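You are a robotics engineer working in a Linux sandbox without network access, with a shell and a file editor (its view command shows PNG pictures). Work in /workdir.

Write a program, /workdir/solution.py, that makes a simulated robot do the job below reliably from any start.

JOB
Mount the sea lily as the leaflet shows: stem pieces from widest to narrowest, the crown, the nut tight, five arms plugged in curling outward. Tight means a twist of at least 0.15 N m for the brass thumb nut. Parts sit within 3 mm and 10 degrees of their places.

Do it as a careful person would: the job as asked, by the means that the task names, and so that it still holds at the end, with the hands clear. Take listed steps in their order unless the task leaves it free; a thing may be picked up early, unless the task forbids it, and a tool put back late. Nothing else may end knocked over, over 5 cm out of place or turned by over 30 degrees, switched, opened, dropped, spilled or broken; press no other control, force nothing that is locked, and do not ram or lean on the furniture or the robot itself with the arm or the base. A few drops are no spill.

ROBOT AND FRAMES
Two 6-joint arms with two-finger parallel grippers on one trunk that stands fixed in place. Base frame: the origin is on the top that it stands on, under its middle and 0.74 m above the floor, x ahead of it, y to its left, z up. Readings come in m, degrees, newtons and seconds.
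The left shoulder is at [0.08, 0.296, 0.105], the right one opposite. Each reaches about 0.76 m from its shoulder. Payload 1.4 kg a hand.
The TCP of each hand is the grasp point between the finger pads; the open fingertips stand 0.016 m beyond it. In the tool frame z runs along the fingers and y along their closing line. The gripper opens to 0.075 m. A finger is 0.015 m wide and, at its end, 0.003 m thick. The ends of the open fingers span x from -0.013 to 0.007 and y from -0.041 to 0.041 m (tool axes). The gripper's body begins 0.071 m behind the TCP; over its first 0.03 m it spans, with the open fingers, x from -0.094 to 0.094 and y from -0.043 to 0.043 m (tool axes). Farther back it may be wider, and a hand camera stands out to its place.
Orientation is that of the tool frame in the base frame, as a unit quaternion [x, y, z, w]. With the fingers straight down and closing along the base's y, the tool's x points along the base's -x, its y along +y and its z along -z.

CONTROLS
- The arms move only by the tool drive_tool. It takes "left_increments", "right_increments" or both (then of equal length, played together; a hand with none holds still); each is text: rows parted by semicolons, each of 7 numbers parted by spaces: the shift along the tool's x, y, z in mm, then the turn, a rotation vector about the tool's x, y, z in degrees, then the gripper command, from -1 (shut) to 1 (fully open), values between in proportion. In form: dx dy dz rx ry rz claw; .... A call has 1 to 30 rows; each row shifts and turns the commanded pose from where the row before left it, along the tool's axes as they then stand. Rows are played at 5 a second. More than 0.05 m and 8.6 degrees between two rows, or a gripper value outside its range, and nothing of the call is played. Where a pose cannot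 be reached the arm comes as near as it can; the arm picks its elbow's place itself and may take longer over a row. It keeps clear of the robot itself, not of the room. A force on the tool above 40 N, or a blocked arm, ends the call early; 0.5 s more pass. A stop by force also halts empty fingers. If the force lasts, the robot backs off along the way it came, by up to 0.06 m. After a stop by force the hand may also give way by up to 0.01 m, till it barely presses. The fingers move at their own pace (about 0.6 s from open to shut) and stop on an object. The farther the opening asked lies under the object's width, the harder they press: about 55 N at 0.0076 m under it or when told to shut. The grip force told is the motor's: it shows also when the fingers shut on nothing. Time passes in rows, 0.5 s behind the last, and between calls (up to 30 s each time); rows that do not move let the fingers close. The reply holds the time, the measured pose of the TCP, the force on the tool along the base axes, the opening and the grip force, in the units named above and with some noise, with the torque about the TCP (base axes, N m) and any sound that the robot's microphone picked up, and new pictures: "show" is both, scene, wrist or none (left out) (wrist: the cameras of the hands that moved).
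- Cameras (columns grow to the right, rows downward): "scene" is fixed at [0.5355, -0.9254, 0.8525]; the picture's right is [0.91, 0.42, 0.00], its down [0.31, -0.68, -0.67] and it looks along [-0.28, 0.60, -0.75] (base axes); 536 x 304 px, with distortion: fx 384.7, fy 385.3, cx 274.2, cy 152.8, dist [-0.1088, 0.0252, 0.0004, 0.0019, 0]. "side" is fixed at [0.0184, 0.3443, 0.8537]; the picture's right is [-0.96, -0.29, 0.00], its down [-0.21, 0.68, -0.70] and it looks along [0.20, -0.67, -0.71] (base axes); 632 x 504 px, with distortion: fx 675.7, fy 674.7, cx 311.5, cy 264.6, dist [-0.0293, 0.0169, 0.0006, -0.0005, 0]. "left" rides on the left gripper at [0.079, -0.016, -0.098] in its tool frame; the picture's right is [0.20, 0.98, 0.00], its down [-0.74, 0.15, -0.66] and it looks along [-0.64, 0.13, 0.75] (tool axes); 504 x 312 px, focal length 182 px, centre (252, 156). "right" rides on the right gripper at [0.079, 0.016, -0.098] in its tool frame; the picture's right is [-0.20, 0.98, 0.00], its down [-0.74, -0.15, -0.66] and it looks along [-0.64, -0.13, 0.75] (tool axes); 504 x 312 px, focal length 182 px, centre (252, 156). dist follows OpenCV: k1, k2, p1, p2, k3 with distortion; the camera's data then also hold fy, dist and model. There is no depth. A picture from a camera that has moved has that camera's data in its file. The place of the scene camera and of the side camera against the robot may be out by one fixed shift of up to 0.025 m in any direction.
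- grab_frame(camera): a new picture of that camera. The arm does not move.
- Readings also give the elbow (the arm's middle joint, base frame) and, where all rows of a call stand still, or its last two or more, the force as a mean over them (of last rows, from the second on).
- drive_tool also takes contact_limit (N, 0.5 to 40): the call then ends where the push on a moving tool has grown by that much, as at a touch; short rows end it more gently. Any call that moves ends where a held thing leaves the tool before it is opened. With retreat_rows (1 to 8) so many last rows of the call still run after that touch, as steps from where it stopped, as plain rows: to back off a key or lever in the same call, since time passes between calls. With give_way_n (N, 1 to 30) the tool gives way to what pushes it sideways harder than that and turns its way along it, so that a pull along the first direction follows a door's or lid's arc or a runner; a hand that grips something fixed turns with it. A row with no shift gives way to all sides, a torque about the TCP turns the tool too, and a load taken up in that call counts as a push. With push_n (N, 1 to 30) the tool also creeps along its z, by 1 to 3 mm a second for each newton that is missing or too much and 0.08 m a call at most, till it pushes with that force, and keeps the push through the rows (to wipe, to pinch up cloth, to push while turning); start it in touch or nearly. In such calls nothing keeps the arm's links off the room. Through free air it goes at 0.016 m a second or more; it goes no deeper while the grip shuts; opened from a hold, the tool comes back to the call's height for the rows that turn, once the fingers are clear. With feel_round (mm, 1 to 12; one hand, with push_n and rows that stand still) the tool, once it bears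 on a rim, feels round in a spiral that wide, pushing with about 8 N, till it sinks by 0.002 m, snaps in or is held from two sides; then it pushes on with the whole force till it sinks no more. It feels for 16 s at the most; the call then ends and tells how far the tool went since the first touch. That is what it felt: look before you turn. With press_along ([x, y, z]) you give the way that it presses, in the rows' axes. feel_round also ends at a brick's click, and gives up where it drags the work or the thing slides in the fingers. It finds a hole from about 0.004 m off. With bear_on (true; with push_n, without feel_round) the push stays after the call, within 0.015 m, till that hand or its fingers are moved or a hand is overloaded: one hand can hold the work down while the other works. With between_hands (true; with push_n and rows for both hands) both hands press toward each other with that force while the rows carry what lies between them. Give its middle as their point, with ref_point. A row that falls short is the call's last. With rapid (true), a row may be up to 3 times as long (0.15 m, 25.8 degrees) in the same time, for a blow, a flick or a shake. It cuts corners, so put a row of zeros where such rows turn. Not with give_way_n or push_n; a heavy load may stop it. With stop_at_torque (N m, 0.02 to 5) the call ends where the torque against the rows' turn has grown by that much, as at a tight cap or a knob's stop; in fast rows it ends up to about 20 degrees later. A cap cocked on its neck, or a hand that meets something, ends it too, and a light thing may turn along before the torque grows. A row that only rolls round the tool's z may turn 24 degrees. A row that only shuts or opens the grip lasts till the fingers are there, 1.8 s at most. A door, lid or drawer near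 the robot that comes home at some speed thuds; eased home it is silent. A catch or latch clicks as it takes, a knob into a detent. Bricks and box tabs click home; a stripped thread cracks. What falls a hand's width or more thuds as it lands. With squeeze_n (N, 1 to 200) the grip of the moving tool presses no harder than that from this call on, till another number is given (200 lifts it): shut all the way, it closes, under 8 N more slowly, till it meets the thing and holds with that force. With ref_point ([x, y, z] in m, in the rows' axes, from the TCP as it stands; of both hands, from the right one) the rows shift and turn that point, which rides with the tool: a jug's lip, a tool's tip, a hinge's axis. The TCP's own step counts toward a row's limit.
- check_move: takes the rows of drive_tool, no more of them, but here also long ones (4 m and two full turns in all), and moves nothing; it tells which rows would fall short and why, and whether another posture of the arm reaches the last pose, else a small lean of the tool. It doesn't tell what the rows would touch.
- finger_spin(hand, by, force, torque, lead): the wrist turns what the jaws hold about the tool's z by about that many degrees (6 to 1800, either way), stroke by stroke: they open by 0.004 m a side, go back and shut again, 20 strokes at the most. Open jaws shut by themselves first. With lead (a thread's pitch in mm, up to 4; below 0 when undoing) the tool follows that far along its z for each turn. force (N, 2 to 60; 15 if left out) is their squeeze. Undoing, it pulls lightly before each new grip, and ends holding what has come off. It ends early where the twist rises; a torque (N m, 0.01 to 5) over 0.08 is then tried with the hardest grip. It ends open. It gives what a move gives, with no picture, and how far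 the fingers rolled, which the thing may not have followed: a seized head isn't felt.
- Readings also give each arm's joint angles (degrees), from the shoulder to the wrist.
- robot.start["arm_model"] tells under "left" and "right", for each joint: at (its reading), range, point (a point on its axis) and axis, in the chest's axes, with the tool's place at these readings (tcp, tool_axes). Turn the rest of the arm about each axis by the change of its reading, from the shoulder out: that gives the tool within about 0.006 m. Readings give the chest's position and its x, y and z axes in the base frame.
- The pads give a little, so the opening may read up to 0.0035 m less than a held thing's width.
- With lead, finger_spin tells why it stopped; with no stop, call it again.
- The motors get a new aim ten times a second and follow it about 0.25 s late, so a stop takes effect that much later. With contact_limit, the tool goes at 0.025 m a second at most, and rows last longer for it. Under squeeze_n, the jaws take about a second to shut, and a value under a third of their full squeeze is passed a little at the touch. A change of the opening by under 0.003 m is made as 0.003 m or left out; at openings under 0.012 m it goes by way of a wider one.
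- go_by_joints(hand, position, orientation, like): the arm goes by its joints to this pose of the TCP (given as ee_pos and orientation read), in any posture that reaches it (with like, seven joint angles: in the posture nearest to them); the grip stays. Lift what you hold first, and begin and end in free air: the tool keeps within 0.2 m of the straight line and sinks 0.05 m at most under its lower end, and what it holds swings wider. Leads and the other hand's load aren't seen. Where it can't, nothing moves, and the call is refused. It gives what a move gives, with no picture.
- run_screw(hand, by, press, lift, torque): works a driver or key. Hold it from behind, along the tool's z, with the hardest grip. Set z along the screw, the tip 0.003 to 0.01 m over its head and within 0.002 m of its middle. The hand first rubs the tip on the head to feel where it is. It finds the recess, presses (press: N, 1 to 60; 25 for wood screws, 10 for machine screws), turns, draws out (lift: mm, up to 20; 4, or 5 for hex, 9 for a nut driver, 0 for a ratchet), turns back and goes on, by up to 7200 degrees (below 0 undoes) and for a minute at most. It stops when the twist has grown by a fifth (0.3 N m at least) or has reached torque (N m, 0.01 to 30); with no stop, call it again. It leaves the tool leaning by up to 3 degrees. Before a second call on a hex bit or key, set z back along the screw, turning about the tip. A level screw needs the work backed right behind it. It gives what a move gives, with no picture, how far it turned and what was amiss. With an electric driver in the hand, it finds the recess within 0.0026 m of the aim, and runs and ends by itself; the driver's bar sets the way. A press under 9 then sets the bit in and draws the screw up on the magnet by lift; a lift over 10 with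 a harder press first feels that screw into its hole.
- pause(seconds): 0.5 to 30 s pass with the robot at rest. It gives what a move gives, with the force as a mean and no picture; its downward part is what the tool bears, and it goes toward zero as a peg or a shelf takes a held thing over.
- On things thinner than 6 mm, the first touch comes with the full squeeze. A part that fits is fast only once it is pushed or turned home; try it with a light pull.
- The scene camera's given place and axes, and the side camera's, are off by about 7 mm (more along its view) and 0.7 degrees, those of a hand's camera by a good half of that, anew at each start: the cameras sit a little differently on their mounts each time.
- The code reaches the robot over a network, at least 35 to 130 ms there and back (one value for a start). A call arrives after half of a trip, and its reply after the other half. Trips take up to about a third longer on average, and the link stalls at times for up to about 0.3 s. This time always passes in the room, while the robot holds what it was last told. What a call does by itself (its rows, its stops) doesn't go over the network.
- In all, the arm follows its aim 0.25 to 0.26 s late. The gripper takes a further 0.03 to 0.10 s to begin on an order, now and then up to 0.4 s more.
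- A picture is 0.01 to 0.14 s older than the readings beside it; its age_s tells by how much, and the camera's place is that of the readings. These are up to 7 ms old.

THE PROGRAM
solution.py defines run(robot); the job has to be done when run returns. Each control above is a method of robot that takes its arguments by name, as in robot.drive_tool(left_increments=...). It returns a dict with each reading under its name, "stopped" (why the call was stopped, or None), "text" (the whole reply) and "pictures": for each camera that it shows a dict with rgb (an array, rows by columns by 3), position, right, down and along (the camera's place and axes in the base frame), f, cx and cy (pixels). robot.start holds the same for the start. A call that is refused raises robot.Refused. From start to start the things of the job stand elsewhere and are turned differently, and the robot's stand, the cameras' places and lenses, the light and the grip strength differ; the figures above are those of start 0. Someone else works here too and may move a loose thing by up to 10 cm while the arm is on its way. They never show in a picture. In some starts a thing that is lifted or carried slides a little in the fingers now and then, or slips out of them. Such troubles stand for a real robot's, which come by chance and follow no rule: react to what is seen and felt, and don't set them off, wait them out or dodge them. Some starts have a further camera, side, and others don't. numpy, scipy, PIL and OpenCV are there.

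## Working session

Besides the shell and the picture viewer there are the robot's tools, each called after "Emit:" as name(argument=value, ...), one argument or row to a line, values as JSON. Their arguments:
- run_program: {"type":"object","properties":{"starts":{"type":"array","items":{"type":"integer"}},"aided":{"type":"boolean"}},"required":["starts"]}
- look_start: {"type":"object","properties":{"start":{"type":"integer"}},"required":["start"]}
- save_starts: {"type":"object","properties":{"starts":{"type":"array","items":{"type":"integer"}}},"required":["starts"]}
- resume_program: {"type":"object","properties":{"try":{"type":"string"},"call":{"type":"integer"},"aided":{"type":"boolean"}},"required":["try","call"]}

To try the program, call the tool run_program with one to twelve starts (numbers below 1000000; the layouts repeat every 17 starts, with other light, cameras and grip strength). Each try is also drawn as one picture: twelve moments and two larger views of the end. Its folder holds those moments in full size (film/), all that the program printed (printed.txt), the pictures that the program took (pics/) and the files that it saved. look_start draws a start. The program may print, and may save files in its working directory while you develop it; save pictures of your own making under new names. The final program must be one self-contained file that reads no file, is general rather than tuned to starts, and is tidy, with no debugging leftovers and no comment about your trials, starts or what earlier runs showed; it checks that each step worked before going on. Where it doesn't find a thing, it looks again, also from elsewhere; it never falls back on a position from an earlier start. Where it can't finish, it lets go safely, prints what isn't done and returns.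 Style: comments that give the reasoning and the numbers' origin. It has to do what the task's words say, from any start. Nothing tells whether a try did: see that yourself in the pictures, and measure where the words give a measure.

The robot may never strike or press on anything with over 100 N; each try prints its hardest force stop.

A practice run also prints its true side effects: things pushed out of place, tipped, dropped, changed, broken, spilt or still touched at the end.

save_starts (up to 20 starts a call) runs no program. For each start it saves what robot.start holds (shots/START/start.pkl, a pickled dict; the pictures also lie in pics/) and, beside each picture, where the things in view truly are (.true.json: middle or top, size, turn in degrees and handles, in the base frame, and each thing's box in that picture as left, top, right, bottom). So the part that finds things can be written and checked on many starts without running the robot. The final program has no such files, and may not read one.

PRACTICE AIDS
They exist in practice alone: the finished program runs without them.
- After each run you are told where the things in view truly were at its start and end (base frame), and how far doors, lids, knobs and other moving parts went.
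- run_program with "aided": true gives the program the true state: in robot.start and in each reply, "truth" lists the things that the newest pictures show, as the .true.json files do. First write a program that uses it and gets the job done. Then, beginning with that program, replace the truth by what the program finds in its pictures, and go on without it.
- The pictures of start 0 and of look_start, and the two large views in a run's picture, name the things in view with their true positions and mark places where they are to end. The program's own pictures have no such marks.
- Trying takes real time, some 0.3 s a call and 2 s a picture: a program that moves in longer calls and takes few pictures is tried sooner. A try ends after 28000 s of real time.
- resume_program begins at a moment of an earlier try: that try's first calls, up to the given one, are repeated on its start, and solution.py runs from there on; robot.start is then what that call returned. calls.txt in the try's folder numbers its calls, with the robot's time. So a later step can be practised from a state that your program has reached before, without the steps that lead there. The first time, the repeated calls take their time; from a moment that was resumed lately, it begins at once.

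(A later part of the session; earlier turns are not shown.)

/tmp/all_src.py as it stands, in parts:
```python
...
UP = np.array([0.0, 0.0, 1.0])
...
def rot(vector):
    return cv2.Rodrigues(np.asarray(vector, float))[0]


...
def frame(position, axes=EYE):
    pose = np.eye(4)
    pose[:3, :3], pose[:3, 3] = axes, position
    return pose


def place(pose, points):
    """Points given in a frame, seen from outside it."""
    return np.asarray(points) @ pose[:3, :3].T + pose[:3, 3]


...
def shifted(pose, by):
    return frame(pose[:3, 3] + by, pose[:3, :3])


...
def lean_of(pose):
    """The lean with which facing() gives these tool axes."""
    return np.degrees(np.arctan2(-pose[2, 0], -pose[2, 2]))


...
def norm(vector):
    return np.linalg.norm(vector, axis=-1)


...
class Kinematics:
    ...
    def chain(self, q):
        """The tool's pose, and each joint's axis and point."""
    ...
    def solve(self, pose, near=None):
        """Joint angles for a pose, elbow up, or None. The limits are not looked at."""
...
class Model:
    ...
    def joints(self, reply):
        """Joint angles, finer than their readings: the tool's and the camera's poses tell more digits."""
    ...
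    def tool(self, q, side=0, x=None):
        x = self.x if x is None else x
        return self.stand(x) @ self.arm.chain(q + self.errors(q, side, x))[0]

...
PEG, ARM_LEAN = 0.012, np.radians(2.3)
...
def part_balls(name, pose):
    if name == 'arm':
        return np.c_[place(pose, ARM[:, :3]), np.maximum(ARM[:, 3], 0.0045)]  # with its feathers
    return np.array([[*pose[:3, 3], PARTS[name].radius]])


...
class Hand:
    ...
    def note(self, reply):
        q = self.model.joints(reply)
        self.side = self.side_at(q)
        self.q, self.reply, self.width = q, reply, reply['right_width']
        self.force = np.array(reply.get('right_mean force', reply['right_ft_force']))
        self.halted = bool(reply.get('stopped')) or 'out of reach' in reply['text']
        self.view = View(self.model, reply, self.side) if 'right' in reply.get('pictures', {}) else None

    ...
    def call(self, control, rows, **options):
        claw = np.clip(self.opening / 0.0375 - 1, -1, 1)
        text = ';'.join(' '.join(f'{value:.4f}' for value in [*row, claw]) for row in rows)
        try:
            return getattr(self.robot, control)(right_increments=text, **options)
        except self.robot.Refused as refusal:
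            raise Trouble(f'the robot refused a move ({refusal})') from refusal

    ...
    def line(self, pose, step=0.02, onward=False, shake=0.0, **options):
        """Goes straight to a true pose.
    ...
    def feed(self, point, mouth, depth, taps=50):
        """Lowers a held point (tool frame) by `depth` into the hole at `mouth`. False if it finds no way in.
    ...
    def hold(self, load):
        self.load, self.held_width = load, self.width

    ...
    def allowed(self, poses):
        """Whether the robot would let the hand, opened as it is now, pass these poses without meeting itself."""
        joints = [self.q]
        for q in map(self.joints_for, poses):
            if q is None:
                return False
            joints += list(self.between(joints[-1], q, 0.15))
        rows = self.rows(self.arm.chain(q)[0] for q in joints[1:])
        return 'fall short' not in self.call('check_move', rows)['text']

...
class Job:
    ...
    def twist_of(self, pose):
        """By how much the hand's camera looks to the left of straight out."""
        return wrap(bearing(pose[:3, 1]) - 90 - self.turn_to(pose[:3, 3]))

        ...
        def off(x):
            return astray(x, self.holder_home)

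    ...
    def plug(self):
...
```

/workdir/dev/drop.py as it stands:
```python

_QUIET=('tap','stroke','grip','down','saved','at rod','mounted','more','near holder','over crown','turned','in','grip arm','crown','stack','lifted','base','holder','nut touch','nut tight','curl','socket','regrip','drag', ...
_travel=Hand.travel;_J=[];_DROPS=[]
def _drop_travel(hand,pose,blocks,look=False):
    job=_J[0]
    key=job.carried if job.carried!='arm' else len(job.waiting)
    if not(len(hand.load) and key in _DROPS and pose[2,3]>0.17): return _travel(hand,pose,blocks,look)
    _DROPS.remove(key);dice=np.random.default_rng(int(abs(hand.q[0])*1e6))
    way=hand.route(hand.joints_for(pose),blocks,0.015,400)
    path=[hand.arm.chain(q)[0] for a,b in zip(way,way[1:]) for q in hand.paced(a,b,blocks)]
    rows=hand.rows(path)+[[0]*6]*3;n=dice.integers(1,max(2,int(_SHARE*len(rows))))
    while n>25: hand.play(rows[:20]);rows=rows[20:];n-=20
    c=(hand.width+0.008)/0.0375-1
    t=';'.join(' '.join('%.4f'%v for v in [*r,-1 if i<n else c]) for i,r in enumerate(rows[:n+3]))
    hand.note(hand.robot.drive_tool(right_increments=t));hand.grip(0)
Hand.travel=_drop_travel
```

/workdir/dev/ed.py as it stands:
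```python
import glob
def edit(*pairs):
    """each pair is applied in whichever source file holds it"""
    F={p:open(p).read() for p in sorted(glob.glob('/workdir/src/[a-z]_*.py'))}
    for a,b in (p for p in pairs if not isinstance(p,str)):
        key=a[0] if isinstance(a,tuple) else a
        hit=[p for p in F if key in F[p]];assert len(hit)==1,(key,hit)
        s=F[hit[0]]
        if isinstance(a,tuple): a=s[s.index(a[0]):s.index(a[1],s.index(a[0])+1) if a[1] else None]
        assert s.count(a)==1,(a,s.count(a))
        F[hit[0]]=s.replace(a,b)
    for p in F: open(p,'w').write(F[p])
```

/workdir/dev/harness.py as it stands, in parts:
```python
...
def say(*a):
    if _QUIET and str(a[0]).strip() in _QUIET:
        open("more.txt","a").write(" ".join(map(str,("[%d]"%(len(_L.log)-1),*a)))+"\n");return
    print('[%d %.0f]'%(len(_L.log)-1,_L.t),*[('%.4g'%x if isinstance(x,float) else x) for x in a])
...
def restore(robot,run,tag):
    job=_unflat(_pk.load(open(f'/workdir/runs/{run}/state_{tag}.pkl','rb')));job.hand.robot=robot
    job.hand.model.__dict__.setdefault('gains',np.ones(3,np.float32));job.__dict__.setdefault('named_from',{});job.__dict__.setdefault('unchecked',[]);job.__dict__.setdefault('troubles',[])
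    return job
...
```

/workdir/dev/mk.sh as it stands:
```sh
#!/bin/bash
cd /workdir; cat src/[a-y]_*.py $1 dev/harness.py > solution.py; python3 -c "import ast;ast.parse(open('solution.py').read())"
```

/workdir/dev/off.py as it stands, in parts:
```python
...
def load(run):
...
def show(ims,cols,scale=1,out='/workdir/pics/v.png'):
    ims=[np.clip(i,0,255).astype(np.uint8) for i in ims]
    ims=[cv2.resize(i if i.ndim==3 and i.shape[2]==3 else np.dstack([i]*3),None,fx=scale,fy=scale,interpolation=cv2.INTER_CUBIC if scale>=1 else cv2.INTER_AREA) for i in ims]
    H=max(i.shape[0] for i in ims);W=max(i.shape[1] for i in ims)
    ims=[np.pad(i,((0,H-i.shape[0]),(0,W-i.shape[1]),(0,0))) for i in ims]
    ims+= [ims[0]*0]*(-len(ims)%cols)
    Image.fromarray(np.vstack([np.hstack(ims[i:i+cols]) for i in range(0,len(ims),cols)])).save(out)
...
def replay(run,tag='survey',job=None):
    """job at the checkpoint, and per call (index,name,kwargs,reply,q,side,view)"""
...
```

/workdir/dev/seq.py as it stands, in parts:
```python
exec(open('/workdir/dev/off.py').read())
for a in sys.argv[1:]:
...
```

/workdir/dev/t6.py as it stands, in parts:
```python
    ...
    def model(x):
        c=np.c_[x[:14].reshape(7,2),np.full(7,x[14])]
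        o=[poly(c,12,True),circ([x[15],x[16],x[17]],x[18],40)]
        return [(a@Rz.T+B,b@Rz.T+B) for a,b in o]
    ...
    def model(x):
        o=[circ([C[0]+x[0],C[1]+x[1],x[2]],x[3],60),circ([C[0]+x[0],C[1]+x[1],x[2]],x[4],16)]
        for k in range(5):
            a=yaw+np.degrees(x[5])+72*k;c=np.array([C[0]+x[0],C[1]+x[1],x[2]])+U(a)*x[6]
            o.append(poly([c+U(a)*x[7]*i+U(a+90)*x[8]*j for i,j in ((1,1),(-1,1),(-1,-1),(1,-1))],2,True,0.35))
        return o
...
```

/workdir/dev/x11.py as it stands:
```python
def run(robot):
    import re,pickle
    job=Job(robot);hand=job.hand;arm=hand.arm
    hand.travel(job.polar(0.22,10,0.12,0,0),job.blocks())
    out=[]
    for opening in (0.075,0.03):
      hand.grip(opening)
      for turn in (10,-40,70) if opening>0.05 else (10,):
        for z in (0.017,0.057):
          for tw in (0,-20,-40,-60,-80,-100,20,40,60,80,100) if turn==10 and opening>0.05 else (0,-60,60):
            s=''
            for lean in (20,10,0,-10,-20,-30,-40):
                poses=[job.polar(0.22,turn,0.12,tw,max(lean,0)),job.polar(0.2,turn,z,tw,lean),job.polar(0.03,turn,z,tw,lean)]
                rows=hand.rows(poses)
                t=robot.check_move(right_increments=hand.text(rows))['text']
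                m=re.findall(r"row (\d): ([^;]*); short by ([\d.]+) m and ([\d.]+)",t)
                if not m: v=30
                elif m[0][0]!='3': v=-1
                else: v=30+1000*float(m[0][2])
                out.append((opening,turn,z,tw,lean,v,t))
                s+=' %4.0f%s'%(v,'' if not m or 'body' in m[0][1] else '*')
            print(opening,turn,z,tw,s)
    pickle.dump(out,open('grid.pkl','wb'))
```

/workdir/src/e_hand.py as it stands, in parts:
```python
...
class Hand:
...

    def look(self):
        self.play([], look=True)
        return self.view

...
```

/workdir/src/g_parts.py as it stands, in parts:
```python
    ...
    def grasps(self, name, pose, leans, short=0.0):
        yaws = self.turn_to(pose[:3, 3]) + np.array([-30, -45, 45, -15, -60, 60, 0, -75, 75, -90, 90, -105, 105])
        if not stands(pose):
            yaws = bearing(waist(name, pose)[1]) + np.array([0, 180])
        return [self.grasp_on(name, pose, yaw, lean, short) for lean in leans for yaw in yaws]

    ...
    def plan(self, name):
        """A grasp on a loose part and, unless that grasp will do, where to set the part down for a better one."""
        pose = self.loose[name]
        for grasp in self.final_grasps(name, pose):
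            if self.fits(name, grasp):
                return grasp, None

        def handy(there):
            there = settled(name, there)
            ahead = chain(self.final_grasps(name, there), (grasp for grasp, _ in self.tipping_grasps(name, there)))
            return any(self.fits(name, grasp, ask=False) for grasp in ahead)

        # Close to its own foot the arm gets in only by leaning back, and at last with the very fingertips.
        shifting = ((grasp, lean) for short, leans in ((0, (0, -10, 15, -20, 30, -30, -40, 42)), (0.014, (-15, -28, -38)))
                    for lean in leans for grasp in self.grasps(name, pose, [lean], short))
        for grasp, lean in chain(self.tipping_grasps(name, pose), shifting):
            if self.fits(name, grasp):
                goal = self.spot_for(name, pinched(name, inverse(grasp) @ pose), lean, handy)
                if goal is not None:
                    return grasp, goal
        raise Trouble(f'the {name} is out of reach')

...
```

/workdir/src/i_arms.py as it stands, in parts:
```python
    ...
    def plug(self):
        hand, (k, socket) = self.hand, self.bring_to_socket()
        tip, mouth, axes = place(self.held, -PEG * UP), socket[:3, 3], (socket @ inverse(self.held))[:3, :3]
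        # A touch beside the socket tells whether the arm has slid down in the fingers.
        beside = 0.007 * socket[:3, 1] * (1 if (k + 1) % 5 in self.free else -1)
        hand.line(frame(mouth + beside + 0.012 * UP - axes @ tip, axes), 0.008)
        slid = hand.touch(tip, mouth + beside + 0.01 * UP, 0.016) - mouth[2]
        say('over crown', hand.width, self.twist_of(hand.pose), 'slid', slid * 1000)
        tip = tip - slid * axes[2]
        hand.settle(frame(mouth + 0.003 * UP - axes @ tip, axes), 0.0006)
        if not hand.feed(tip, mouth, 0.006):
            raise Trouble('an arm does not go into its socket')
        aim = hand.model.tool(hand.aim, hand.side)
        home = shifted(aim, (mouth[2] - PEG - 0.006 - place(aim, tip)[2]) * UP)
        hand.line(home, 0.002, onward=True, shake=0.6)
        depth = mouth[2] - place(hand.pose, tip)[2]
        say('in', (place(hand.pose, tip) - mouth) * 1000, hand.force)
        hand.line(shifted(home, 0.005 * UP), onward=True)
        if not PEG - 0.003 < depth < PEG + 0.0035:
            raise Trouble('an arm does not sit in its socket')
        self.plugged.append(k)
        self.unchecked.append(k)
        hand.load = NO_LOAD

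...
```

Emit:
run_program(
  starts=[37,44,45,46,34,50,51,52],
)

```text
start 37: the program ran to its end; ended at 1249 s after 532 calls; force stops 0; side effects: none; picture: runs/045_start37/film.png
truly, at the start (base frame, m): sea lily base middle [0.368, -0.284, 0.088], turned -60.0 degrees; widest stem piece middle [0.199, -0.253, 0.01], turned -48.0 degrees; wide stem piece middle [0.266, -0.081, 0.01], turned -29.0 degrees; middling stem piece middle [0.118, -0.127, 0.01], turned -41.0 degrees; narrow stem piece middle [0.211, -0.32, 0.01], turned -9.0 degrees; narrowest stem piece middle [0.244, -0.147, 0.01], turned -44.0 degrees; sea lily crown middle [0.34, -0.496, 0.015], turned -49.0 degrees; feathery arm middle [0.508, -0.415, 0.056], turned 54.0 degrees; feathery arm middle [0.535, -0.435, 0.056], turned 54.0 degrees; feathery arm middle [0.563, -0.456, 0.056], turned 54.0 degrees; feathery arm middle [0.59, -0.476, 0.056], turned 54.0 degrees; feathery arm middle [0.617, -0.496, 0.056], turned 54.0 degrees; brass thumb nut middle [0.261, -0.358, 0.006], turned -150.0 degrees; sea lily leaflet middle [0.511, -0.045, 0.133], turned -40.0 degrees; arm holder middle [0.552, -0.47, 0.011], turned -36.0 degrees
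truly, at the end (base frame, m): sea lily base middle [0.37, -0.285, 0.088], turned -53.0 degrees; widest stem piece middle [0.368, -0.287, 0.046], turned -37.0 degrees; wide stem piece middle [0.368, -0.287, 0.066], turned -63.0 degrees; middling stem piece middle [0.369, -0.287, 0.086], turned -98.0 degrees; narrow stem piece middle [0.368, -0.287, 0.106], turned 26.0 degrees; narrowest stem piece middle [0.368, -0.287, 0.126], turned -72.0 degrees; sea lily crown middle [0.368, -0.286, 0.151], turned 16.0 degrees; feathery arm middle [0.408, -0.289, 0.201], turned -2.0 degrees; feathery arm middle [0.381, -0.249, 0.201], turned 70.0 degrees; feathery arm middle [0.336, -0.263, 0.201], turned 142.0 degrees; feathery arm middle [0.335, -0.308, 0.201], turned -146.0 degrees; feathery arm middle [0.378, -0.325, 0.201], turned -74.0 degrees; brass thumb nut middle [0.368, -0.287, 0.172], turned -150.0 degrees; sea lily leaflet middle [0.511, -0.045, 0.133], turned -40.0 degrees; arm holder middle [0.551, -0.471, 0.011], turned -36.0 degrees
[21 68]    >> drive_tool {} OOR: row 1 (row 1: the arm would meet the robot's body; short by 0.004 m and 1.0 degrees)
[22 69]    >> drive_tool {} OOR: row 1 (row 1: the arm would meet the robot's body; short by 0.004 m and 1.0 degrees)
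[60 148] moved middling stem piece [-4.62 62.8   0.  ]
[144 319] align 0.95 23.91
[152 332] align 0.9875 0.2117
[321 744]    >> drive_tool {'stop_at_torque': 0.2} stopped in row 13 (right hand): the torque grew by the amount asked
[444 1024] no rim
[531 1246] DONE [] 7.118 -0.4859
The sea lily is mounted.

start 44: the program ran to its end; ended at 1339 s after 624 calls; force stops 0; side effects: none; picture: runs/045_start44/film.png
truly, at the start (base frame, m): sea lily base middle [0.34, -0.251, 0.088], turned -64.0 degrees; widest stem piece middle [0.134, -0.262, 0.01], turned -58.0 degrees; wide stem piece middle [0.237, -0.131, 0.01], turned -50.0 degrees; middling stem piece middle [0.149, -0.046, 0.01], turned -9.0 degrees; narrow stem piece middle [0.241, -0.407, 0.01], turned -66.0 degrees; narrowest stem piece middle [0.181, -0.19, 0.01], turned -67.0 degrees; sea lily crown middle [0.376, -0.489, 0.015], turned -53.0 degrees; feathery arm middle [0.567, -0.356, 0.056], turned 17.0 degrees; feathery arm middle [0.577, -0.389, 0.056], turned 17.0 degrees; feathery arm middle [0.587, -0.421, 0.056], turned 17.0 degrees; feathery arm middle [0.597, -0.454, 0.056], turned 17.0 degrees; feathery arm middle [0.607, -0.486, 0.056], turned 17.0 degrees; brass thumb nut middle [0.317, -0.4, 0.006], turned -115.0 degrees; arm holder middle [0.569, -0.427, 0.011], turned -73.0 degrees
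truly, at the end (base frame, m): sea lily base middle [0.342, -0.25, 0.088], turned -59.0 degrees; widest stem piece middle [0.339, -0.252, 0.046], turned -49.0 degrees; wide stem piece middle [0.34, -0.253, 0.066], turned -83.0 degrees; middling stem piece middle [0.34, -0.252, 0.086], turned -63.0 degrees; narrow stem piece middle [0.339, -0.252, 0.106], turned 44.0 degrees; narrowest stem piece middle [0.34, -0.253, 0.126], turned -80.0 degrees; sea lily crown middle [0.34, -0.252, 0.151], turned 10.0 degrees; feathery arm middle [0.379, -0.258, 0.201], turned -10.0 degrees; feathery arm middle [0.357, -0.216, 0.201], turned 64.0 degrees; feathery arm middle [0.311, -0.224, 0.201], turned 136.0 degrees; feathery arm middle [0.305, -0.271, 0.201], turned -152.0 degrees; feathery arm middle [0.346, -0.291, 0.201], turned -80.0 degrees; brass thumb nut middle [0.34, -0.252, 0.172], turned -98.0 degrees; arm holder middle [0.567, -0.428, 0.011], turned -72.0 degrees
[90 97] moved widest stem piece [-0.61 -0.1   0.  ]
[254 423] align 1 17.52
[262 436] align 1 0.3459
[401 801]    >> drive_tool {'stop_at_torque': 0.2} stopped in row 13 (right hand): the torque grew by the amount asked
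[505 1019] TROUBLE an arm does not sit in its socket
[590 1233] TROUBLE an arm does not sit in its socket
[622 1331] DONE [] 5.052 -1.419
The sea lily is mounted.

start 45: the program ran to its end; ended at 1209 s after 502 calls; force stops 0; side effects: none; picture: runs/045_start45/film.png
truly, at the start (base frame, m): sea lily base middle [0.375, -0.267, 0.088], turned -25.0 degrees; widest stem piece middle [0.187, -0.394, 0.01], turned -16.0 degrees; wide stem piece middle [0.277, -0.136, 0.01], turned -71.0 degrees; middling stem piece middle [0.147, -0.212, 0.01], turned -78.0 degrees; narrow stem piece middle [0.261, -0.399, 0.01], turned -84.0 degrees; narrowest stem piece middle [0.232, -0.113, 0.01], turned -65.0 degrees; sea lily crown middle [0.354, -0.528, 0.015], turned -64.0 degrees; feathery arm middle [0.487, -0.387, 0.056], turned 23.0 degrees; feathery arm middle [0.501, -0.418, 0.056], turned 23.0 degrees; feathery arm middle [0.514, -0.449, 0.056], turned 23.0 degrees; feathery arm middle [0.528, -0.48, 0.056], turned 23.0 degrees; feathery arm middle [0.541, -0.512, 0.056], turned 23.0 degrees; brass thumb nut middle [0.321, -0.446, 0.006], turned -144.0 degrees; arm holder middle [0.497, -0.457, 0.011], turned -67.0 degrees
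truly, at the end (base frame, m): sea lily base middle [0.375, -0.258, 0.088], turned -19.0 degrees; widest stem piece middle [0.374, -0.261, 0.046], turned 54.0 degrees; wide stem piece middle [0.375, -0.261, 0.066], turned -100.0 degrees; middling stem piece middle [0.374, -0.261, 0.086], turned -78.0 degrees; narrow stem piece middle [0.375, -0.26, 0.106], turned -46.0 degrees; narrowest stem piece middle [0.374, -0.261, 0.126], turned -104.0 degrees; sea lily crown middle [0.375, -0.261, 0.151], turned -18.0 degrees; feathery arm middle [0.408, -0.238, 0.201], turned 36.0 degrees; feathery arm middle [0.362, -0.223, 0.201], turned 108.0 degrees; feathery arm middle [0.335, -0.261, 0.201], turned 180.0 degrees; feathery arm middle [0.363, -0.298, 0.201], turned -108.0 degrees; feathery arm middle [0.406, -0.285, 0.201], turned -36.0 degrees; brass thumb nut middle [0.375, -0.261, 0.172], turned -126.0 degrees; arm holder middle [0.495, -0.456, 0.011], turned -66.0 degrees
[165 371] align 0.9875 -6.191
[176 389] align 0.975 -0.4313
[315 756]    >> drive_tool {'stop_at_torque': 0.2} stopped in row 14 (right hand): the torque grew by the amount asked
[319 761]    >> drive_tool {} OOR: row 1 (row 1: the arm can't take that pose from this posture; short by 0.0 m and 3.0 degrees)
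[501 1203] DONE [] 5.864 2.063
The sea lily is mounted.

start 46: the program ran to its end; ended at 1247 s after 577 calls; force stops 0; side effects: none; picture: runs/045_start46/film.png
truly, at the start (base frame, m): sea lily base middle [0.368, -0.281, 0.088], turned -78.0 degrees; widest stem piece middle [0.214, -0.364, 0.01], turned -28.0 degrees; wide stem piece middle [0.294, -0.055, 0.01], turned -40.0 degrees; middling stem piece middle [0.105, -0.186, 0.01], turned -68.0 degrees; narrow stem piece middle [0.164, -0.289, 0.01], turned -38.0 degrees; narrowest stem piece middle [0.199, -0.151, 0.01], turned -11.0 degrees; sea lily crown middle [0.423, -0.503, 0.015], turned -55.0 degrees; feathery arm middle [0.546, -0.387, 0.056], turned 34.0 degrees; feathery arm middle [0.565, -0.416, 0.056], turned 34.0 degrees; feathery arm middle [0.584, -0.444, 0.056], turned 34.0 degrees; feathery arm middle [0.603, -0.472, 0.056], turned 34.0 degrees; feathery arm middle [0.622, -0.5, 0.056], turned 34.0 degrees; brass thumb nut middle [0.268, -0.432, 0.006], turned -118.0 degrees; arm holder middle [0.569, -0.454, 0.011], turned -56.0 degrees; sea lily leaflet middle [0.588, -0.095, 0.133], turned -43.0 degrees
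truly, at the end (base frame, m): sea lily base middle [0.365, -0.277, 0.088], turned -74.0 degrees; widest stem piece middle [0.363, -0.279, 0.046], turned 25.0 degrees; wide stem piece middle [0.363, -0.278, 0.066], turned -80.0 degrees; middling stem piece middle [0.363, -0.278, 0.086], turned -145.0 degrees; narrow stem piece middle [0.363, -0.278, 0.106], turned -61.0 degrees; narrowest stem piece middle [0.363, -0.278, 0.126], turned -53.0 degrees; sea lily crown middle [0.363, -0.278, 0.151], turned -5.0 degrees; feathery arm middle [0.389, -0.248, 0.201], turned 49.0 degrees; feathery arm middle [0.343, -0.244, 0.201], turned 121.0 degrees; feathery arm middle [0.324, -0.287, 0.201], turned -167.0 degrees; feathery arm middle [0.36, -0.318, 0.201], turned -95.0 degrees; feathery arm middle [0.4, -0.294, 0.201], turned -23.0 degrees; brass thumb nut middle [0.363, -0.278, 0.172], turned -108.0 degrees; arm holder middle [0.55, -0.467, 0.011], turned -55.0 degrees; sea lily leaflet middle [0.588, -0.095, 0.133], turned -43.0 degrees
[102 188] moved middling stem piece [-0.2   1.09  0.  ]
[161 262] moved narrow stem piece [-0.42  0.2   0.  ]
[228 394] align 1 17.64
[238 410] align 1 0.5106
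[378 787]    >> drive_tool {'stop_at_torque': 0.2} stopped in row 12 (right hand): the torque grew by the amount asked
[576 1244] DONE [] 4.386 -1.938
The sea lily is mounted.

start 34: the program ran to its end; ended at 1264 s after 568 calls; force stops 0; side effects: none; picture: runs/045_start34/film.png
truly, at the start (base frame, m): sea lily base middle [0.33, -0.26, 0.088], turned -54.0 degrees; widest stem piece middle [0.163, -0.26, 0.01], turned -56.0 degrees; wide stem piece middle [0.236, -0.085, 0.01], turned -50.0 degrees; middling stem piece middle [0.102, -0.186, 0.01], turned -78.0 degrees; narrow stem piece middle [0.153, -0.389, 0.01], turned -59.0 degrees; narrowest stem piece middle [0.283, -0.115, 0.01], turned -17.0 degrees; sea lily crown middle [0.317, -0.536, 0.015], turned -9.0 degrees; feathery arm middle [0.468, -0.415, 0.056], turned 67.0 degrees; feathery arm middle [0.5, -0.428, 0.056], turned 67.0 degrees; feathery arm middle [0.531, -0.442, 0.056], turned 67.0 degrees; feathery arm middle [0.562, -0.455, 0.056], turned 67.0 degrees; feathery arm middle [0.594, -0.468, 0.056], turned 67.0 degrees; brass thumb nut middle [0.239, -0.422, 0.006], turned -122.0 degrees; arm holder middle [0.524, -0.459, 0.011], turned -23.0 degrees
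truly, at the end (base frame, m): sea lily base middle [0.332, -0.255, 0.088], turned -48.0 degrees; widest stem piece middle [0.33, -0.257, 0.046], turned -24.0 degrees; wide stem piece middle [0.33, -0.257, 0.066], turned -90.0 degrees; middling stem piece middle [0.331, -0.258, 0.086], turned -126.0 degrees; narrow stem piece middle [0.331, -0.257, 0.106], turned 41.0 degrees; narrowest stem piece middle [0.33, -0.258, 0.126], turned -50.0 degrees; sea lily crown middle [0.33, -0.257, 0.151], turned 22.0 degrees; feathery arm middle [0.37, -0.256, 0.201], turned 4.0 degrees; feathery arm middle [0.339, -0.218, 0.201], turned 76.0 degrees; feathery arm middle [0.296, -0.237, 0.201], turned 148.0 degrees; feathery arm middle [0.3, -0.283, 0.201], turned -140.0 degrees; feathery arm middle [0.345, -0.294, 0.201], turned -68.0 degrees; brass thumb nut middle [0.331, -0.258, 0.172], turned -95.0 degrees; arm holder middle [0.525, -0.457, 0.011], turned -23.0 degrees
[91 166] moved middling stem piece [-0.71  0.4   0.  ]
[174 332] align 1 -24.37
[183 348] align 1 -0.3743
[346 754]    >> drive_tool {'stop_at_torque': 0.2} stopped in row 16 (right hand): the torque grew by the amount asked
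[544 1196]    >> drive_tool {} OOR: row 20 (row 20: the arm can't take that pose from this posture; short by 0.014 m and 3.0 degrees)
[567 1261] DONE [] 6.772 0.005178
The sea lily is mounted.

start 50: the program ran to its end; ended at 1379 s after 780 calls; force stops 0; side effects: none; picture: runs/045_start50/film.png
truly, at the start (base frame, m): sea lily base middle [0.338, -0.31, 0.088], turned -39.0 degrees; widest stem piece middle [0.133, -0.359, 0.01], turned -73.0 degrees; wide stem piece middle [0.147, -0.102, 0.01], turned -48.0 degrees; middling stem piece middle [0.234, -0.23, 0.01], turned -38.0 degrees; narrow stem piece middle [0.166, -0.418, 0.01], turned -20.0 degrees; narrowest stem piece middle [0.245, -0.182, 0.01], turned -19.0 degrees; sea lily crown middle [0.372, -0.511, 0.015], turned -29.0 degrees; feathery arm middle [0.467, -0.41, 0.056], turned 42.0 degrees; feathery arm middle [0.489, -0.435, 0.056], turned 42.0 degrees; feathery arm middle [0.512, -0.46, 0.056], turned 42.0 degrees; feathery arm middle [0.535, -0.485, 0.056], turned 42.0 degrees; feathery arm middle [0.558, -0.511, 0.056], turned 42.0 degrees; brass thumb nut middle [0.258, -0.377, 0.006], turned -134.0 degrees; sea lily leaflet middle [0.483, -0.043, 0.133], turned -47.0 degrees; arm holder middle [0.499, -0.473, 0.011], turned -48.0 degrees
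truly, at the end (base frame, m): sea lily base middle [0.338, -0.303, 0.088], turned -33.0 degrees; widest stem piece middle [0.337, -0.306, 0.046], turned 49.0 degrees; wide stem piece middle [0.337, -0.306, 0.066], turned -114.0 degrees; middling stem piece middle [0.337, -0.306, 0.086], turned -38.0 degrees; narrow stem piece middle [0.336, -0.306, 0.106], turned 38.0 degrees; narrowest stem piece middle [0.336, -0.306, 0.126], turned -51.0 degrees; sea lily crown middle [0.337, -0.305, 0.151], turned 36.0 degrees; feathery arm middle [0.375, -0.294, 0.201], turned 16.0 degrees; feathery arm middle [0.336, -0.266, 0.201], turned 90.0 degrees; feathery arm middle [0.299, -0.294, 0.201], turned 162.0 degrees; feathery arm middle [0.312, -0.337, 0.201], turned -126.0 degrees; feathery arm middle [0.36, -0.338, 0.201], turned -54.0 degrees; brass thumb nut middle [0.337, -0.306, 0.172], turned -132.0 degrees; arm holder middle [0.499, -0.474, 0.011], turned -48.0 degrees; sea lily leaflet middle [0.483, -0.043, 0.133], turned -47.0 degrees
[136 60] TROUBLE the widest stem piece is out of reach
[269 137] moved widest stem piece [-1.03 -2.08  0.  ]
[333 270] not seen narrow stem piece 0.04857 [10.66 -2.64  0.    0.    0.    0.  ]
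[337 285] not seen narrow stem piece 0.591 [1.91 1.06 0.   0.   0.   0.  ]
[434 482] align 1 29.36
[444 500] align 1 0.6798
[584 882]    >> drive_tool {'stop_at_torque': 0.2} stopped in row 10 (right hand): the torque grew by the amount asked
[740 1264] no rim
[764 1330]    >> drive_tool {} OOR: row 20 (row 20: the arm can't take that pose from this posture; short by 0.009 m and 2.0 degrees)
[779 1374] DONE [] 5.733 -1.726
The sea lily is mounted.

start 51: the program ran to its end; ended at 1309 s after 546 calls; force stops 0; side effects: none; picture: runs/045_start51/film.png
truly, at the start (base frame, m): sea lily base middle [0.33, -0.26, 0.088], turned -54.0 degrees; widest stem piece middle [0.163, -0.26, 0.01], turned -56.0 degrees; wide stem piece middle [0.236, -0.085, 0.01], turned -50.0 degrees; middling stem piece middle [0.102, -0.186, 0.01], turned -78.0 degrees; narrow stem piece middle [0.153, -0.389, 0.01], turned -59.0 degrees; narrowest stem piece middle [0.283, -0.115, 0.01], turned -17.0 degrees; sea lily crown middle [0.317, -0.536, 0.015], turned -9.0 degrees; feathery arm middle [0.468, -0.415, 0.056], turned 67.0 degrees; feathery arm middle [0.5, -0.428, 0.056], turned 67.0 degrees; feathery arm middle [0.531, -0.442, 0.056], turned 67.0 degrees; feathery arm middle [0.562, -0.455, 0.056], turned 67.0 degrees; feathery arm middle [0.594, -0.468, 0.056], turned 67.0 degrees; brass thumb nut middle [0.239, -0.422, 0.006], turned -122.0 degrees; arm holder middle [0.524, -0.459, 0.011], turned -23.0 degrees
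truly, at the end (base frame, m): sea lily base middle [0.335, -0.261, 0.088], turned -49.0 degrees; widest stem piece middle [0.333, -0.263, 0.046], turned -24.0 degrees; wide stem piece middle [0.333, -0.264, 0.066], turned -93.0 degrees; middling stem piece middle [0.333, -0.264, 0.086], turned -132.0 degrees; narrow stem piece middle [0.334, -0.263, 0.106], turned 44.0 degrees; narrowest stem piece middle [0.333, -0.264, 0.126], turned -46.0 degrees; sea lily crown middle [0.333, -0.263, 0.151], turned 21.0 degrees; feathery arm middle [0.373, -0.262, 0.201], turned 3.0 degrees; feathery arm middle [0.343, -0.225, 0.201], turned 75.0 degrees; feathery arm middle [0.299, -0.242, 0.201], turned 147.0 degrees; feathery arm middle [0.302, -0.288, 0.201], turned -141.0 degrees; feathery arm middle [0.345, -0.301, 0.201], turned -69.0 degrees; brass thumb nut middle [0.333, -0.264, 0.172], turned -113.0 degrees; arm holder middle [0.524, -0.459, 0.011], turned -23.0 degrees
[64 158] moved middling stem piece [32.79 80.71  0.  ]
[168 377] align 1 -23.7
[176 391] align 1 -0.5184
[338 806]    >> drive_tool {'stop_at_torque': 0.2} stopped in row 19 (right hand): the torque grew by the amount asked
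[346 819]    >> drive_tool {'stop_at_torque': 0.2} stopped in row 2 (right hand): the torque grew by the amount asked
[488 1150]    >> drive_tool {} OOR: row 21 (row 21: the arm can't take that pose from this posture; short by 0.011 m and 2.0 degrees)
[545 1305] DONE [] 4.726 -0.6575
The sea lily is mounted.

start 52: the program ran to its end; ended at 1221 s after 502 calls; force stops 0; side effects: none; picture: runs/045_start52/film.png
truly, at the start (base frame, m): sea lily base middle [0.358, -0.306, 0.088], turned -45.0 degrees; widest stem piece middle [0.246, -0.226, 0.01], turned -60.0 degrees; wide stem piece middle [0.213, -0.091, 0.01], turned -57.0 degrees; middling stem piece middle [0.137, -0.18, 0.01], turned -26.0 degrees; narrow stem piece middle [0.184, -0.149, 0.01], turned -31.0 degrees; narrowest stem piece middle [0.331, -0.144, 0.01], turned -51.0 degrees; sea lily crown middle [0.357, -0.532, 0.015], turned -53.0 degrees; feathery arm middle [0.466, -0.42, 0.056], turned 53.0 degrees; feathery arm middle [0.493, -0.44, 0.056], turned 53.0 degrees; feathery arm middle [0.52, -0.46, 0.056], turned 53.0 degrees; feathery arm middle [0.547, -0.48, 0.056], turned 53.0 degrees; feathery arm middle [0.575, -0.501, 0.056], turned 53.0 degrees; brass thumb nut middle [0.304, -0.422, 0.006], turned -101.0 degrees; sea lily leaflet middle [0.49, -0.017, 0.133], turned -41.0 degrees; arm holder middle [0.509, -0.475, 0.011], turned -37.0 degrees
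truly, at the end (base frame, m): sea lily base middle [0.363, -0.298, 0.088], turned -40.0 degrees; widest stem piece middle [0.362, -0.301, 0.046], turned -81.0 degrees; wide stem piece middle [0.362, -0.301, 0.066], turned -111.0 degrees; middling stem piece middle [0.361, -0.301, 0.086], turned -48.0 degrees; narrow stem piece middle [0.361, -0.301, 0.106], turned -85.0 degrees; narrowest stem piece middle [0.361, -0.301, 0.126], turned -86.0 degrees; sea lily crown middle [0.362, -0.301, 0.151], turned -42.0 degrees; feathery arm middle [0.401, -0.293, 0.201], turned 12.0 degrees; feathery arm middle [0.366, -0.261, 0.201], turned 84.0 degrees; feathery arm middle [0.326, -0.285, 0.201], turned 156.0 degrees; feathery arm middle [0.336, -0.331, 0.201], turned -132.0 degrees; feathery arm middle [0.381, -0.336, 0.201], turned -60.0 degrees; brass thumb nut middle [0.362, -0.301, 0.172], turned -87.0 degrees; sea lily leaflet middle [0.49, -0.017, 0.133], turned -41.0 degrees; arm holder middle [0.507, -0.474, 0.011], turned -37.0 degrees
[144 327] align 1 -30.37
[153 344] align 1 -0.8027
[292 716]    >> drive_tool {'stop_at_torque': 0.2} stopped in row 10 (right hand): the torque grew by the amount asked
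[501 1218] DONE [] 4.909 -1.033
The sea lily is mounted.
```

```bash
cd /workdir && grep -E "plan|grip" runs/045_start50/more.txt | head -16 | cut -c1-200; grep -E "^\[(49[0-9]|50[0-5]|58[0-9]|590)\]" runs/045_start44/more.txt | cut -c1-150; cat > /tmp/n5.py <<'E'
exec(open('/workdir/dev/off.py').read())
job,out=replay('045_start50')
V=[o for o in out[1:] if o and o['v'] is not None and 130<o['i']<350]
print([o['i'] for o in V])
ims=[]
for o in V:
    im=o['v'].rgb.clip(0,255).astype(np.uint8).copy();cv2.putText(im,str(o['i']),(5,25),0,0.9,(0,255,255),2);ims.append(im)
show(ims,5,0.55)
E
python3 /tmp/n5.py
```

```text
[256] plan widest stem piece [ 119.16 -359.1    10.  ] -13.609096839188851 -38.0 [ 218. -100.   24.   58.  -38.]
[260] grip widest stem piece True 0.0344 49.8 [-2.13 -0.39 15.29]
[268] plan widest stem piece [ 219.64 -107.75   10.  ] -2.842170943040401e-14 12.0 None
[270] plan widest stem piece [ 218.61 -109.84   10.  ] 0.0 12.0 None
[274] grip widest stem piece True 0.0344 50.0 [ 1.6  -0.31  7.72]
[289] plan wide stem piece [ 133.22 -103.45   10.  ] 0.0 12.0 None
[294] grip wide stem piece True 0.03 49.9 [ 1.57 -0.24  8.19]
[310] plan middling stem piece [ 219.4 -231.5   10. ] -20.0 12.0 None
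[315] grip middling stem piece True 0.0248 49.5 [ 1.97 -0.37  7.29]
[332] plan narrow stem piece [ 151.91 -418.05   10.  ] -20.0 12.0 None
[336] plan narrow stem piece [ 191.92 -477.34   10.  ] 0.0 12.0 None
[341] grip narrow stem piece True 0.0204 50.1 [1.62 0.1  7.23]
[385] plan narrowest stem piece [ 230.01 -184.48   10.  ] 0.0 12.0 None
[390] grip narrowest stem piece True 0.0168 49.8 [ 1.41 -0.44  7.65]
[410] plan crown [ 355.96 -510.3    15.  ] 0.0 14.0 None
[415] grip crown True 0.0568 49.6 [1.06 0.68 6.71]
[497] over crown 0.0055 32.389508682390186 slid -0.03011488684359631
[502]    tap 0 [0. 0.] aim -3.5 [-0.11  0.06 -3.04] [ 0.7 -0.2  0.4]
[503]    tap 0 [-0.11  0.06] aim -8.0 [-0.15 -1.   -6.26] [1.  0.4 0.9]
[504] in [-0.35 -0.03 -7.09] [-2.2 -1.1  4. ]
[505] saved trouble505
[582] over crown 0.0057 39.68631884569919 slid 0.6517151677206123
[587]    tap 0 [0. 0.] aim -2.9 [ 1.22  0.24 -1.65] [1.3 0.9 0.4]
[588]    tap 0 [0. 0.] aim -8.0 [ 0.99  0.21 -7.53] [ 1.7  0.6 -0.6]
[589] in [ 0.77  1.31 -8.39] [-1.3  0.   3.6]
[590] saved trouble590
[139, 140, 257, 260, 269, 271, 274, 276, 288, 290, 294, 296, 307, 311, 315, 317, 329, 333, 334, 335, 337, 341, 343]
```

View /workdir/pics/v.png

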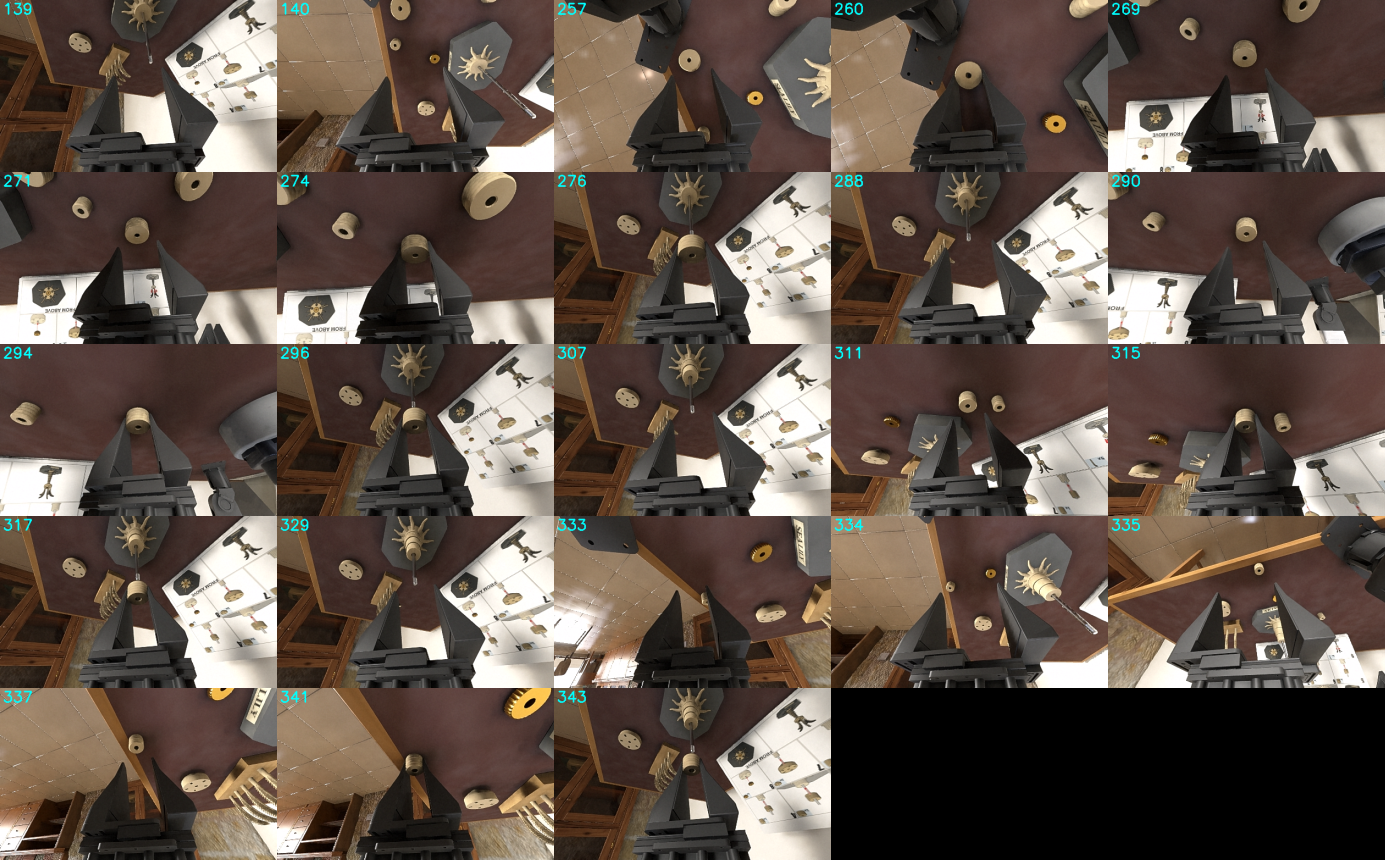

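```bash
cd /workdir && cat > /tmp/n6.py <<'E'
exec(open('/workdir/dev/off.py').read())
import re
job=restore(None,'045_start50','survey');hand=job.hand
L=pickle.load(open('/workdir/runs/045_start50/log.pkl','rb'))
print(job.loose['widest stem piece'][:3,3],job.foot)
q=hand.model.joints(L[16][2]);res=[]
for i in range(17,137):
    n,k,r=L[i]
    if n!='check_move': continue
    P=hand.arm.chain(q)[0];rows=[np.array(x.split(),float) for x in k['right_increments'].split(';')]
    for x in rows: P=P@frame(x[:3]/1000,rot(np.radians(x[3:6])))
    T=hand.model.tool(hand.arm.solve(P))
    m=re.findall(r'short by ([\d.]+) m and ([\d.]+)',r['text'])
    res.append((float(m[-1][0]) if m else -1,i,len(rows),'lean %.0f twist %.0f out %.0f z %.0f'%(lean_of(T),job.twist_of(T),norm((T[:3,3]-job.foot)[:2])*1000,T[2,3]*1000),r['text'].replace('\n',' ')[:150]))
res=[r for r in res if re.search(r'rows? %d\b'%r[2],r[4][:40]) or 1]
for r in sorted(res,key=lambda r:(r[2]-int(re.search(r'rows? (\d+)',r[4]).group(1)),r[0]))[:14]: print(r)
E
python3 /tmp/n6.py
```

```text
[ 0.12 -0.36  0.01] [ 0.06 -0.3   0.  ]
(0.003, 132, 5, 'lean -38 twist -13 out 88 z 22', "right hand would fall short: row 5 (row 5: the arm would meet the robot's body; short by 0.003 m and 0.0 degrees; another posture of the arm reaches t")
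(0.005, 125, 4, 'lean -28 twist -13 out 86 z 24', "right hand would fall short: row 4 (row 4: the arm would meet the robot's body; short by 0.005 m and 0.0 degrees; no clear posture reaches the last po")
(0.01, 127, 4, 'lean -28 twist 1 out 86 z 24', "right hand would fall short: row 4 (row 4: the arm would meet the robot's body; short by 0.01 m and 0.0 degrees; no clear posture reaches the last pos")
(0.014, 97, 4, 'lean -30 twist -14 out 79 z 19', "right hand would fall short: row 4 (row 4: the arm would meet the robot's body; short by 0.014 m and 0.0 degrees; no clear posture reaches the last po")
(0.014, 112, 4, 'lean -15 twist -14 out 83 z 25', "right hand would fall short: row 4 (row 4: the arm would meet the robot's body; short by 0.014 m and 0.0 degrees; no clear posture reaches the last po")
(0.015, 78, 4, 'lean -20 twist -14 out 79 z 18', "right hand would fall short: row 4 (row 4: the arm would meet the robot's body; short by 0.015 m and 0.0 degrees; no clear posture reaches the last po")
(0.017, 98, 4, 'lean -30 twist 1 out 79 z 19', "right hand would fall short: row 4 (row 4: the arm would meet the robot's body; short by 0.017 m and 0.0 degrees; no clear posture reaches the last po")
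(0.017, 122, 4, 'lean -28 twist -27 out 85 z 24', "right hand would fall short: row 4 (row 4: the arm would meet the robot's body; short by 0.017 m and 0.0 degrees; no clear posture reaches the last po")
(0.02, 56, 4, 'lean -10 twist 61 out 79 z 18', "right hand would fall short: row 4 (row 4: the arm would meet the robot's body; short by 0.02 m and 0.0 degrees; no clear posture reaches the last pos")
(0.02, 103, 5, 'lean -40 twist -14 out 79 z 20', "right hand would fall short: row 5 (row 5: the arm would meet the robot's body; short by 0.02 m and 0.0 degrees; no clear posture reaches the last pos")
(0.02, 109, 4, 'lean -15 twist -28 out 82 z 25', "right hand would fall short: row 4 (row 4: the arm would meet the robot's body; short by 0.02 m and 0.0 degrees; no clear posture reaches the last pos")
(0.021, 124, 4, 'lean -28 twist 43 out 84 z 24', "right hand would fall short: row 4 (row 4: the arm would meet the robot's body; short by 0.021 m and 0.0 degrees; no clear posture reaches the last po")
(0.022, 96, 4, 'lean -30 twist -29 out 79 z 19', "right hand would fall short: row 4 (row 4: the arm would meet the robot's body; short by 0.022 m and 0.0 degrees; no clear posture reaches the last po")
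(0.022, 114, 4, 'lean -15 twist 59 out 81 z 25', "right hand would fall short: row 4 (row 4: the arm would meet the robot's body; short by 0.022 m and 0.0 degrees; no clear posture reaches the last po")
```

```bash
cd /workdir && for r in runs/045_* runs/043_*; do echo -n "$r: "; grep -E "^\[[0-9]+\] in " $r/more.txt | python3 -c "
import sys,re
print(' | '.join('%s f%s'%(re.findall(r'-?\d+\.\d*(?:e[-+]\d+)?',l)[2],re.findall(r'-?\d+\.\d*(?:e[-+]\d+)?',l)[5]) for l in sys.stdin))"; done; cat dev/mkdrop.sh; ls dev/x*.py; cat dev/x13.py | head -30
```

```text
runs/045_start34: -12.16 f1.1 | -12.03 f0.9 | -12.1 f1.5 | -12.24 f2.2 | -11.99 f1.8
runs/045_start37: -11.99 f3.1 | -12. f-0.8 | -12.27 f2.4 | -10.64 f2.9 | -12. f2.8
runs/045_start44: -11.96 f2.7 | -12.4 f1.3 | -7.09 f4. | -12.25 f2.9 | -12.11 f3.6 | -8.39 f3.6 | -12.15 f3.8
runs/045_start45: -12.11 f2.3 | -12.01 f2.5 | -12.17 f2.6 | -11.87 f0.7 | -12.05 f2.1
runs/045_start46: -12.04 f2.8 | -12.07 f1.1 | -12.23 f1.7 | -12.26 f1.3 | -12.25 f-0.6
runs/045_start50: -12.13 f1.9 | -12.22 f2.8 | -11.85 f4.9 | -12.22 f2.2 | -11.88 f3.
runs/045_start51: -12.18 f2.3 | -11.98 f3. | -12.01 f2.1 | -11.76 f3.9 | -12. f3.1
runs/045_start52: -11.91 f4.1 | -11.92 f2.3 | -12.39 f-3.8 | -12.29 f2.1 | -12.13 f1.6
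runs/043_start34: -12.18 f2.6 | -11.95 f2.9 | -12.06 f1.9 | -11.94 f4.2 | -12.25 f4.9
runs/043_start37: -12.13 f1.7 | -12.21 f1.2 | -11.99 f3.1
runs/043_start40: -12.28 f2.7 | -12.09 f3.1 | -12.18 f2.7 | -11.81 f4.6 | -11.17 f2.7
runs/043_start44: -12.22 f4. | -12.12 f1.8 | -12.43 f2.1
runs/043_start45: -11.86 f1.6 | -12.32 f2.8 | -12.2 f3.4 | -12.04 f4.2 | -12.01 f4.8
runs/043_start46: -12.48 f2.8 | -11.96 f5.1 | -12.18 f2.9 | -11.93 f2.8 | -12.1 f1.2
runs/043_start47: -12.32 f4.1 | -12.12 f0.9 | -12.01 f1.7 | -12.57 f3. | -11.96 f2.1
runs/043_start49: -12.41 f3.2 | -11.95 f4.4 | -12.16 f2.2 | -12.21 f2.3 | -12.26 f1.8
#!/bin/bash
# RUN, list of len(waiting) at which to drop, share of the way
cd /workdir; cat dev/drop.py - > dev/x16.py <<E2
_SHARE=$3
_QUIET=tuple(q for q in _QUIET if q not in('plan','grip'))
def run(robot):
    job=restore(robot,'$1','tight');job.hand.note(robot.start);_J.append(job);_DROPS.extend($2)
    job.finish();print(job.undone())
E2
dev/mk.sh dev/x16.py
dev/x1.py
dev/x10.py
dev/x11.py
dev/x12.py
dev/x13.py
dev/x14.py
dev/x15.py
dev/x16.py
dev/x2.py
dev/x3.py
dev/x4.py
dev/x5.py
dev/x6.py
dev/x7.py
dev/x8.py
dev/x9.py

def drop_on_way(job,pose,dice):
    hand=job.hand;blocks=job.blocks()
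    way=hand.route(hand.joints_for(pose),blocks,0.015,400)
    path=[hand.arm.chain(q)[0] for a,b in zip(way,way[1:]) for q in hand.paced(a,b,blocks)]
    rows=hand.rows(path)+[[0]*6]*3;n=dice.integers(1,len(rows)-1)
    while n>25: hand.play(rows[:20]);rows=rows[20:];n-=20
    t=hand.text(rows[:n]);hand.opening=hand.width+0.008;hand.load=NO_LOAD
    hand.note(hand.robot.drive_tool(right_increments=t+';'+hand.text(rows[n:n+3])))
    say('dropped',job.carried,n,hand.pose[:3,3]*1000)
def looks(job,names):
    hand=job.hand;hand.opening=0.075;T={}
    for v in job.tour(job.rod):
        for t in hand.reply['truth']:
            if any(n in t['name'] for n in names) and 'clamp' not in t['name'] and t['centre'][2]<0.1: T[tuple(t['centre'])]=t
    say('toured')
    for t in T.values():
        p=np.array(t['centre'])-[0.012,0,0]
        for tw in ((-30,-15,-45,0),(30,15,45,60)): job.look_at(p,(0.17,0.2,0.25,0.3),tw,(28,35,42,50))
        say('looked',t['name'],t['centre'],t['tilt'])
    save(job,'end')
def run(robot):
    job=Job(robot);job.survey();save(job,'survey');dice=np.random.default_rng(int(job.base[0]*1e6))
    for name in PARTS:
        try:
            job.take(name)
            drop_on_way(job,frame(job.rod+0.21*UP,facing(job.turn_to(job.rod),lean_of(job.hand.pose))),dice)
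        except Trouble as e: say('TROUBLE',e)
    looks(job,['stem','crown','nut'])
_QUIET=('tap','stroke','grip','down','saved','at rod','plan','curl','>>','dropped')
```

```bash
cd /workdir && cat > /tmp/e3.py <<'E'
exec(open('dev/ed.py').read())
edit(
(("""        aim = hand.model.tool(hand.aim, hand.side)
        home =""","        if not PEG - 0.003"),"""        depth = mouth[2] - hand.press(tip, mouth[2] - PEG)
"""),
("    def look(self):",'''    def press(self, point, bottom):
        """Goes on after feed() and presses the point down, harder if it jams short of `bottom`. Returns its height."""
        aim = self.model.tool(self.aim, self.side)
        home = shifted(aim, (bottom - place(aim, point)[2]) * UP)
        for beyond, shake in ((0.006, 0.6), (0.009, 1.2), (0.013, 1.8)):
            self.line(shifted(home, -beyond * UP), 0.002, onward=True, shake=shake)
            z = place(self.pose, point)[2]
            say('in', (z - bottom) * 1000, self.force)
            if z < bottom + 0.001:
                break
        self.line(shifted(home, -0.001 * UP), onward=True)
        return z

    def look(self):'''),
("""for short, leans in ((0, (0, -10, 15, -20, 30, -30, -40, 42)), (0.014, (-15, -28, -38)))
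""","""for short, leans in holds
"""),
("""        shifting = ((grasp""","""        holds = ((0, (0, -10, 15, -20, 30, -30, -40, 42)), (0.014, (-15, -28, -38)), (0.019, (-34, -26)))
        shifting = ((grasp"""),
("[-30, -45, 45, -15, -60, 60, 0, -75, 75, -90, 90, -105, 105]","[-30, -45, 45, -15, -60, 60, 0, -75, 75, -90, 90, -105, 105, -9]"),
)
E
python3 /tmp/e3.py; cat > dev/x17.py <<'E'
def run(robot):
    job=restore(robot,'045_start44','trouble505');hand=job.hand;hand.note(robot.start)
    job.plug();say('ok',hand.width)
    hand.line(shifted(hand.pose,0.03*UP),0.004,shake=0.5)
    for k in range(5):
        job.plugged.pop();job.held=frame([0,0,0],rot(np.radians([[3,0,0],[-3,0,0],[0,3,0],[0,-3,0],[0,0,3]][k])))@(h0 if k else (h0:=job.held))
        job.held[:3,3]+=place(h0,-PEG*UP)-place(job.held,-PEG*UP)
        hand.hold(part_balls('arm',job.held))
        try: job.plug()
        except Trouble as e: say(e);job.plugged.append(9)
        hand.line(shifted(hand.pose,0.03*UP),0.004,shake=0.5)
_QUIET=('tap',)
E
dev/mk.sh dev/x17.py; grep -n "" runs/045_start44/calls.txt | sed -n 486,492p | cut -c1-100
```

```text
486:486 978.6 s drive_tool
487:487 981.9 s drive_tool
488:488 982.9 s drive_tool
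489:489 990.0 s drive_tool
490:490 992.1 s drive_tool
491:491 993.3 s drive_tool
492:492 995.0 s drive_tool
```

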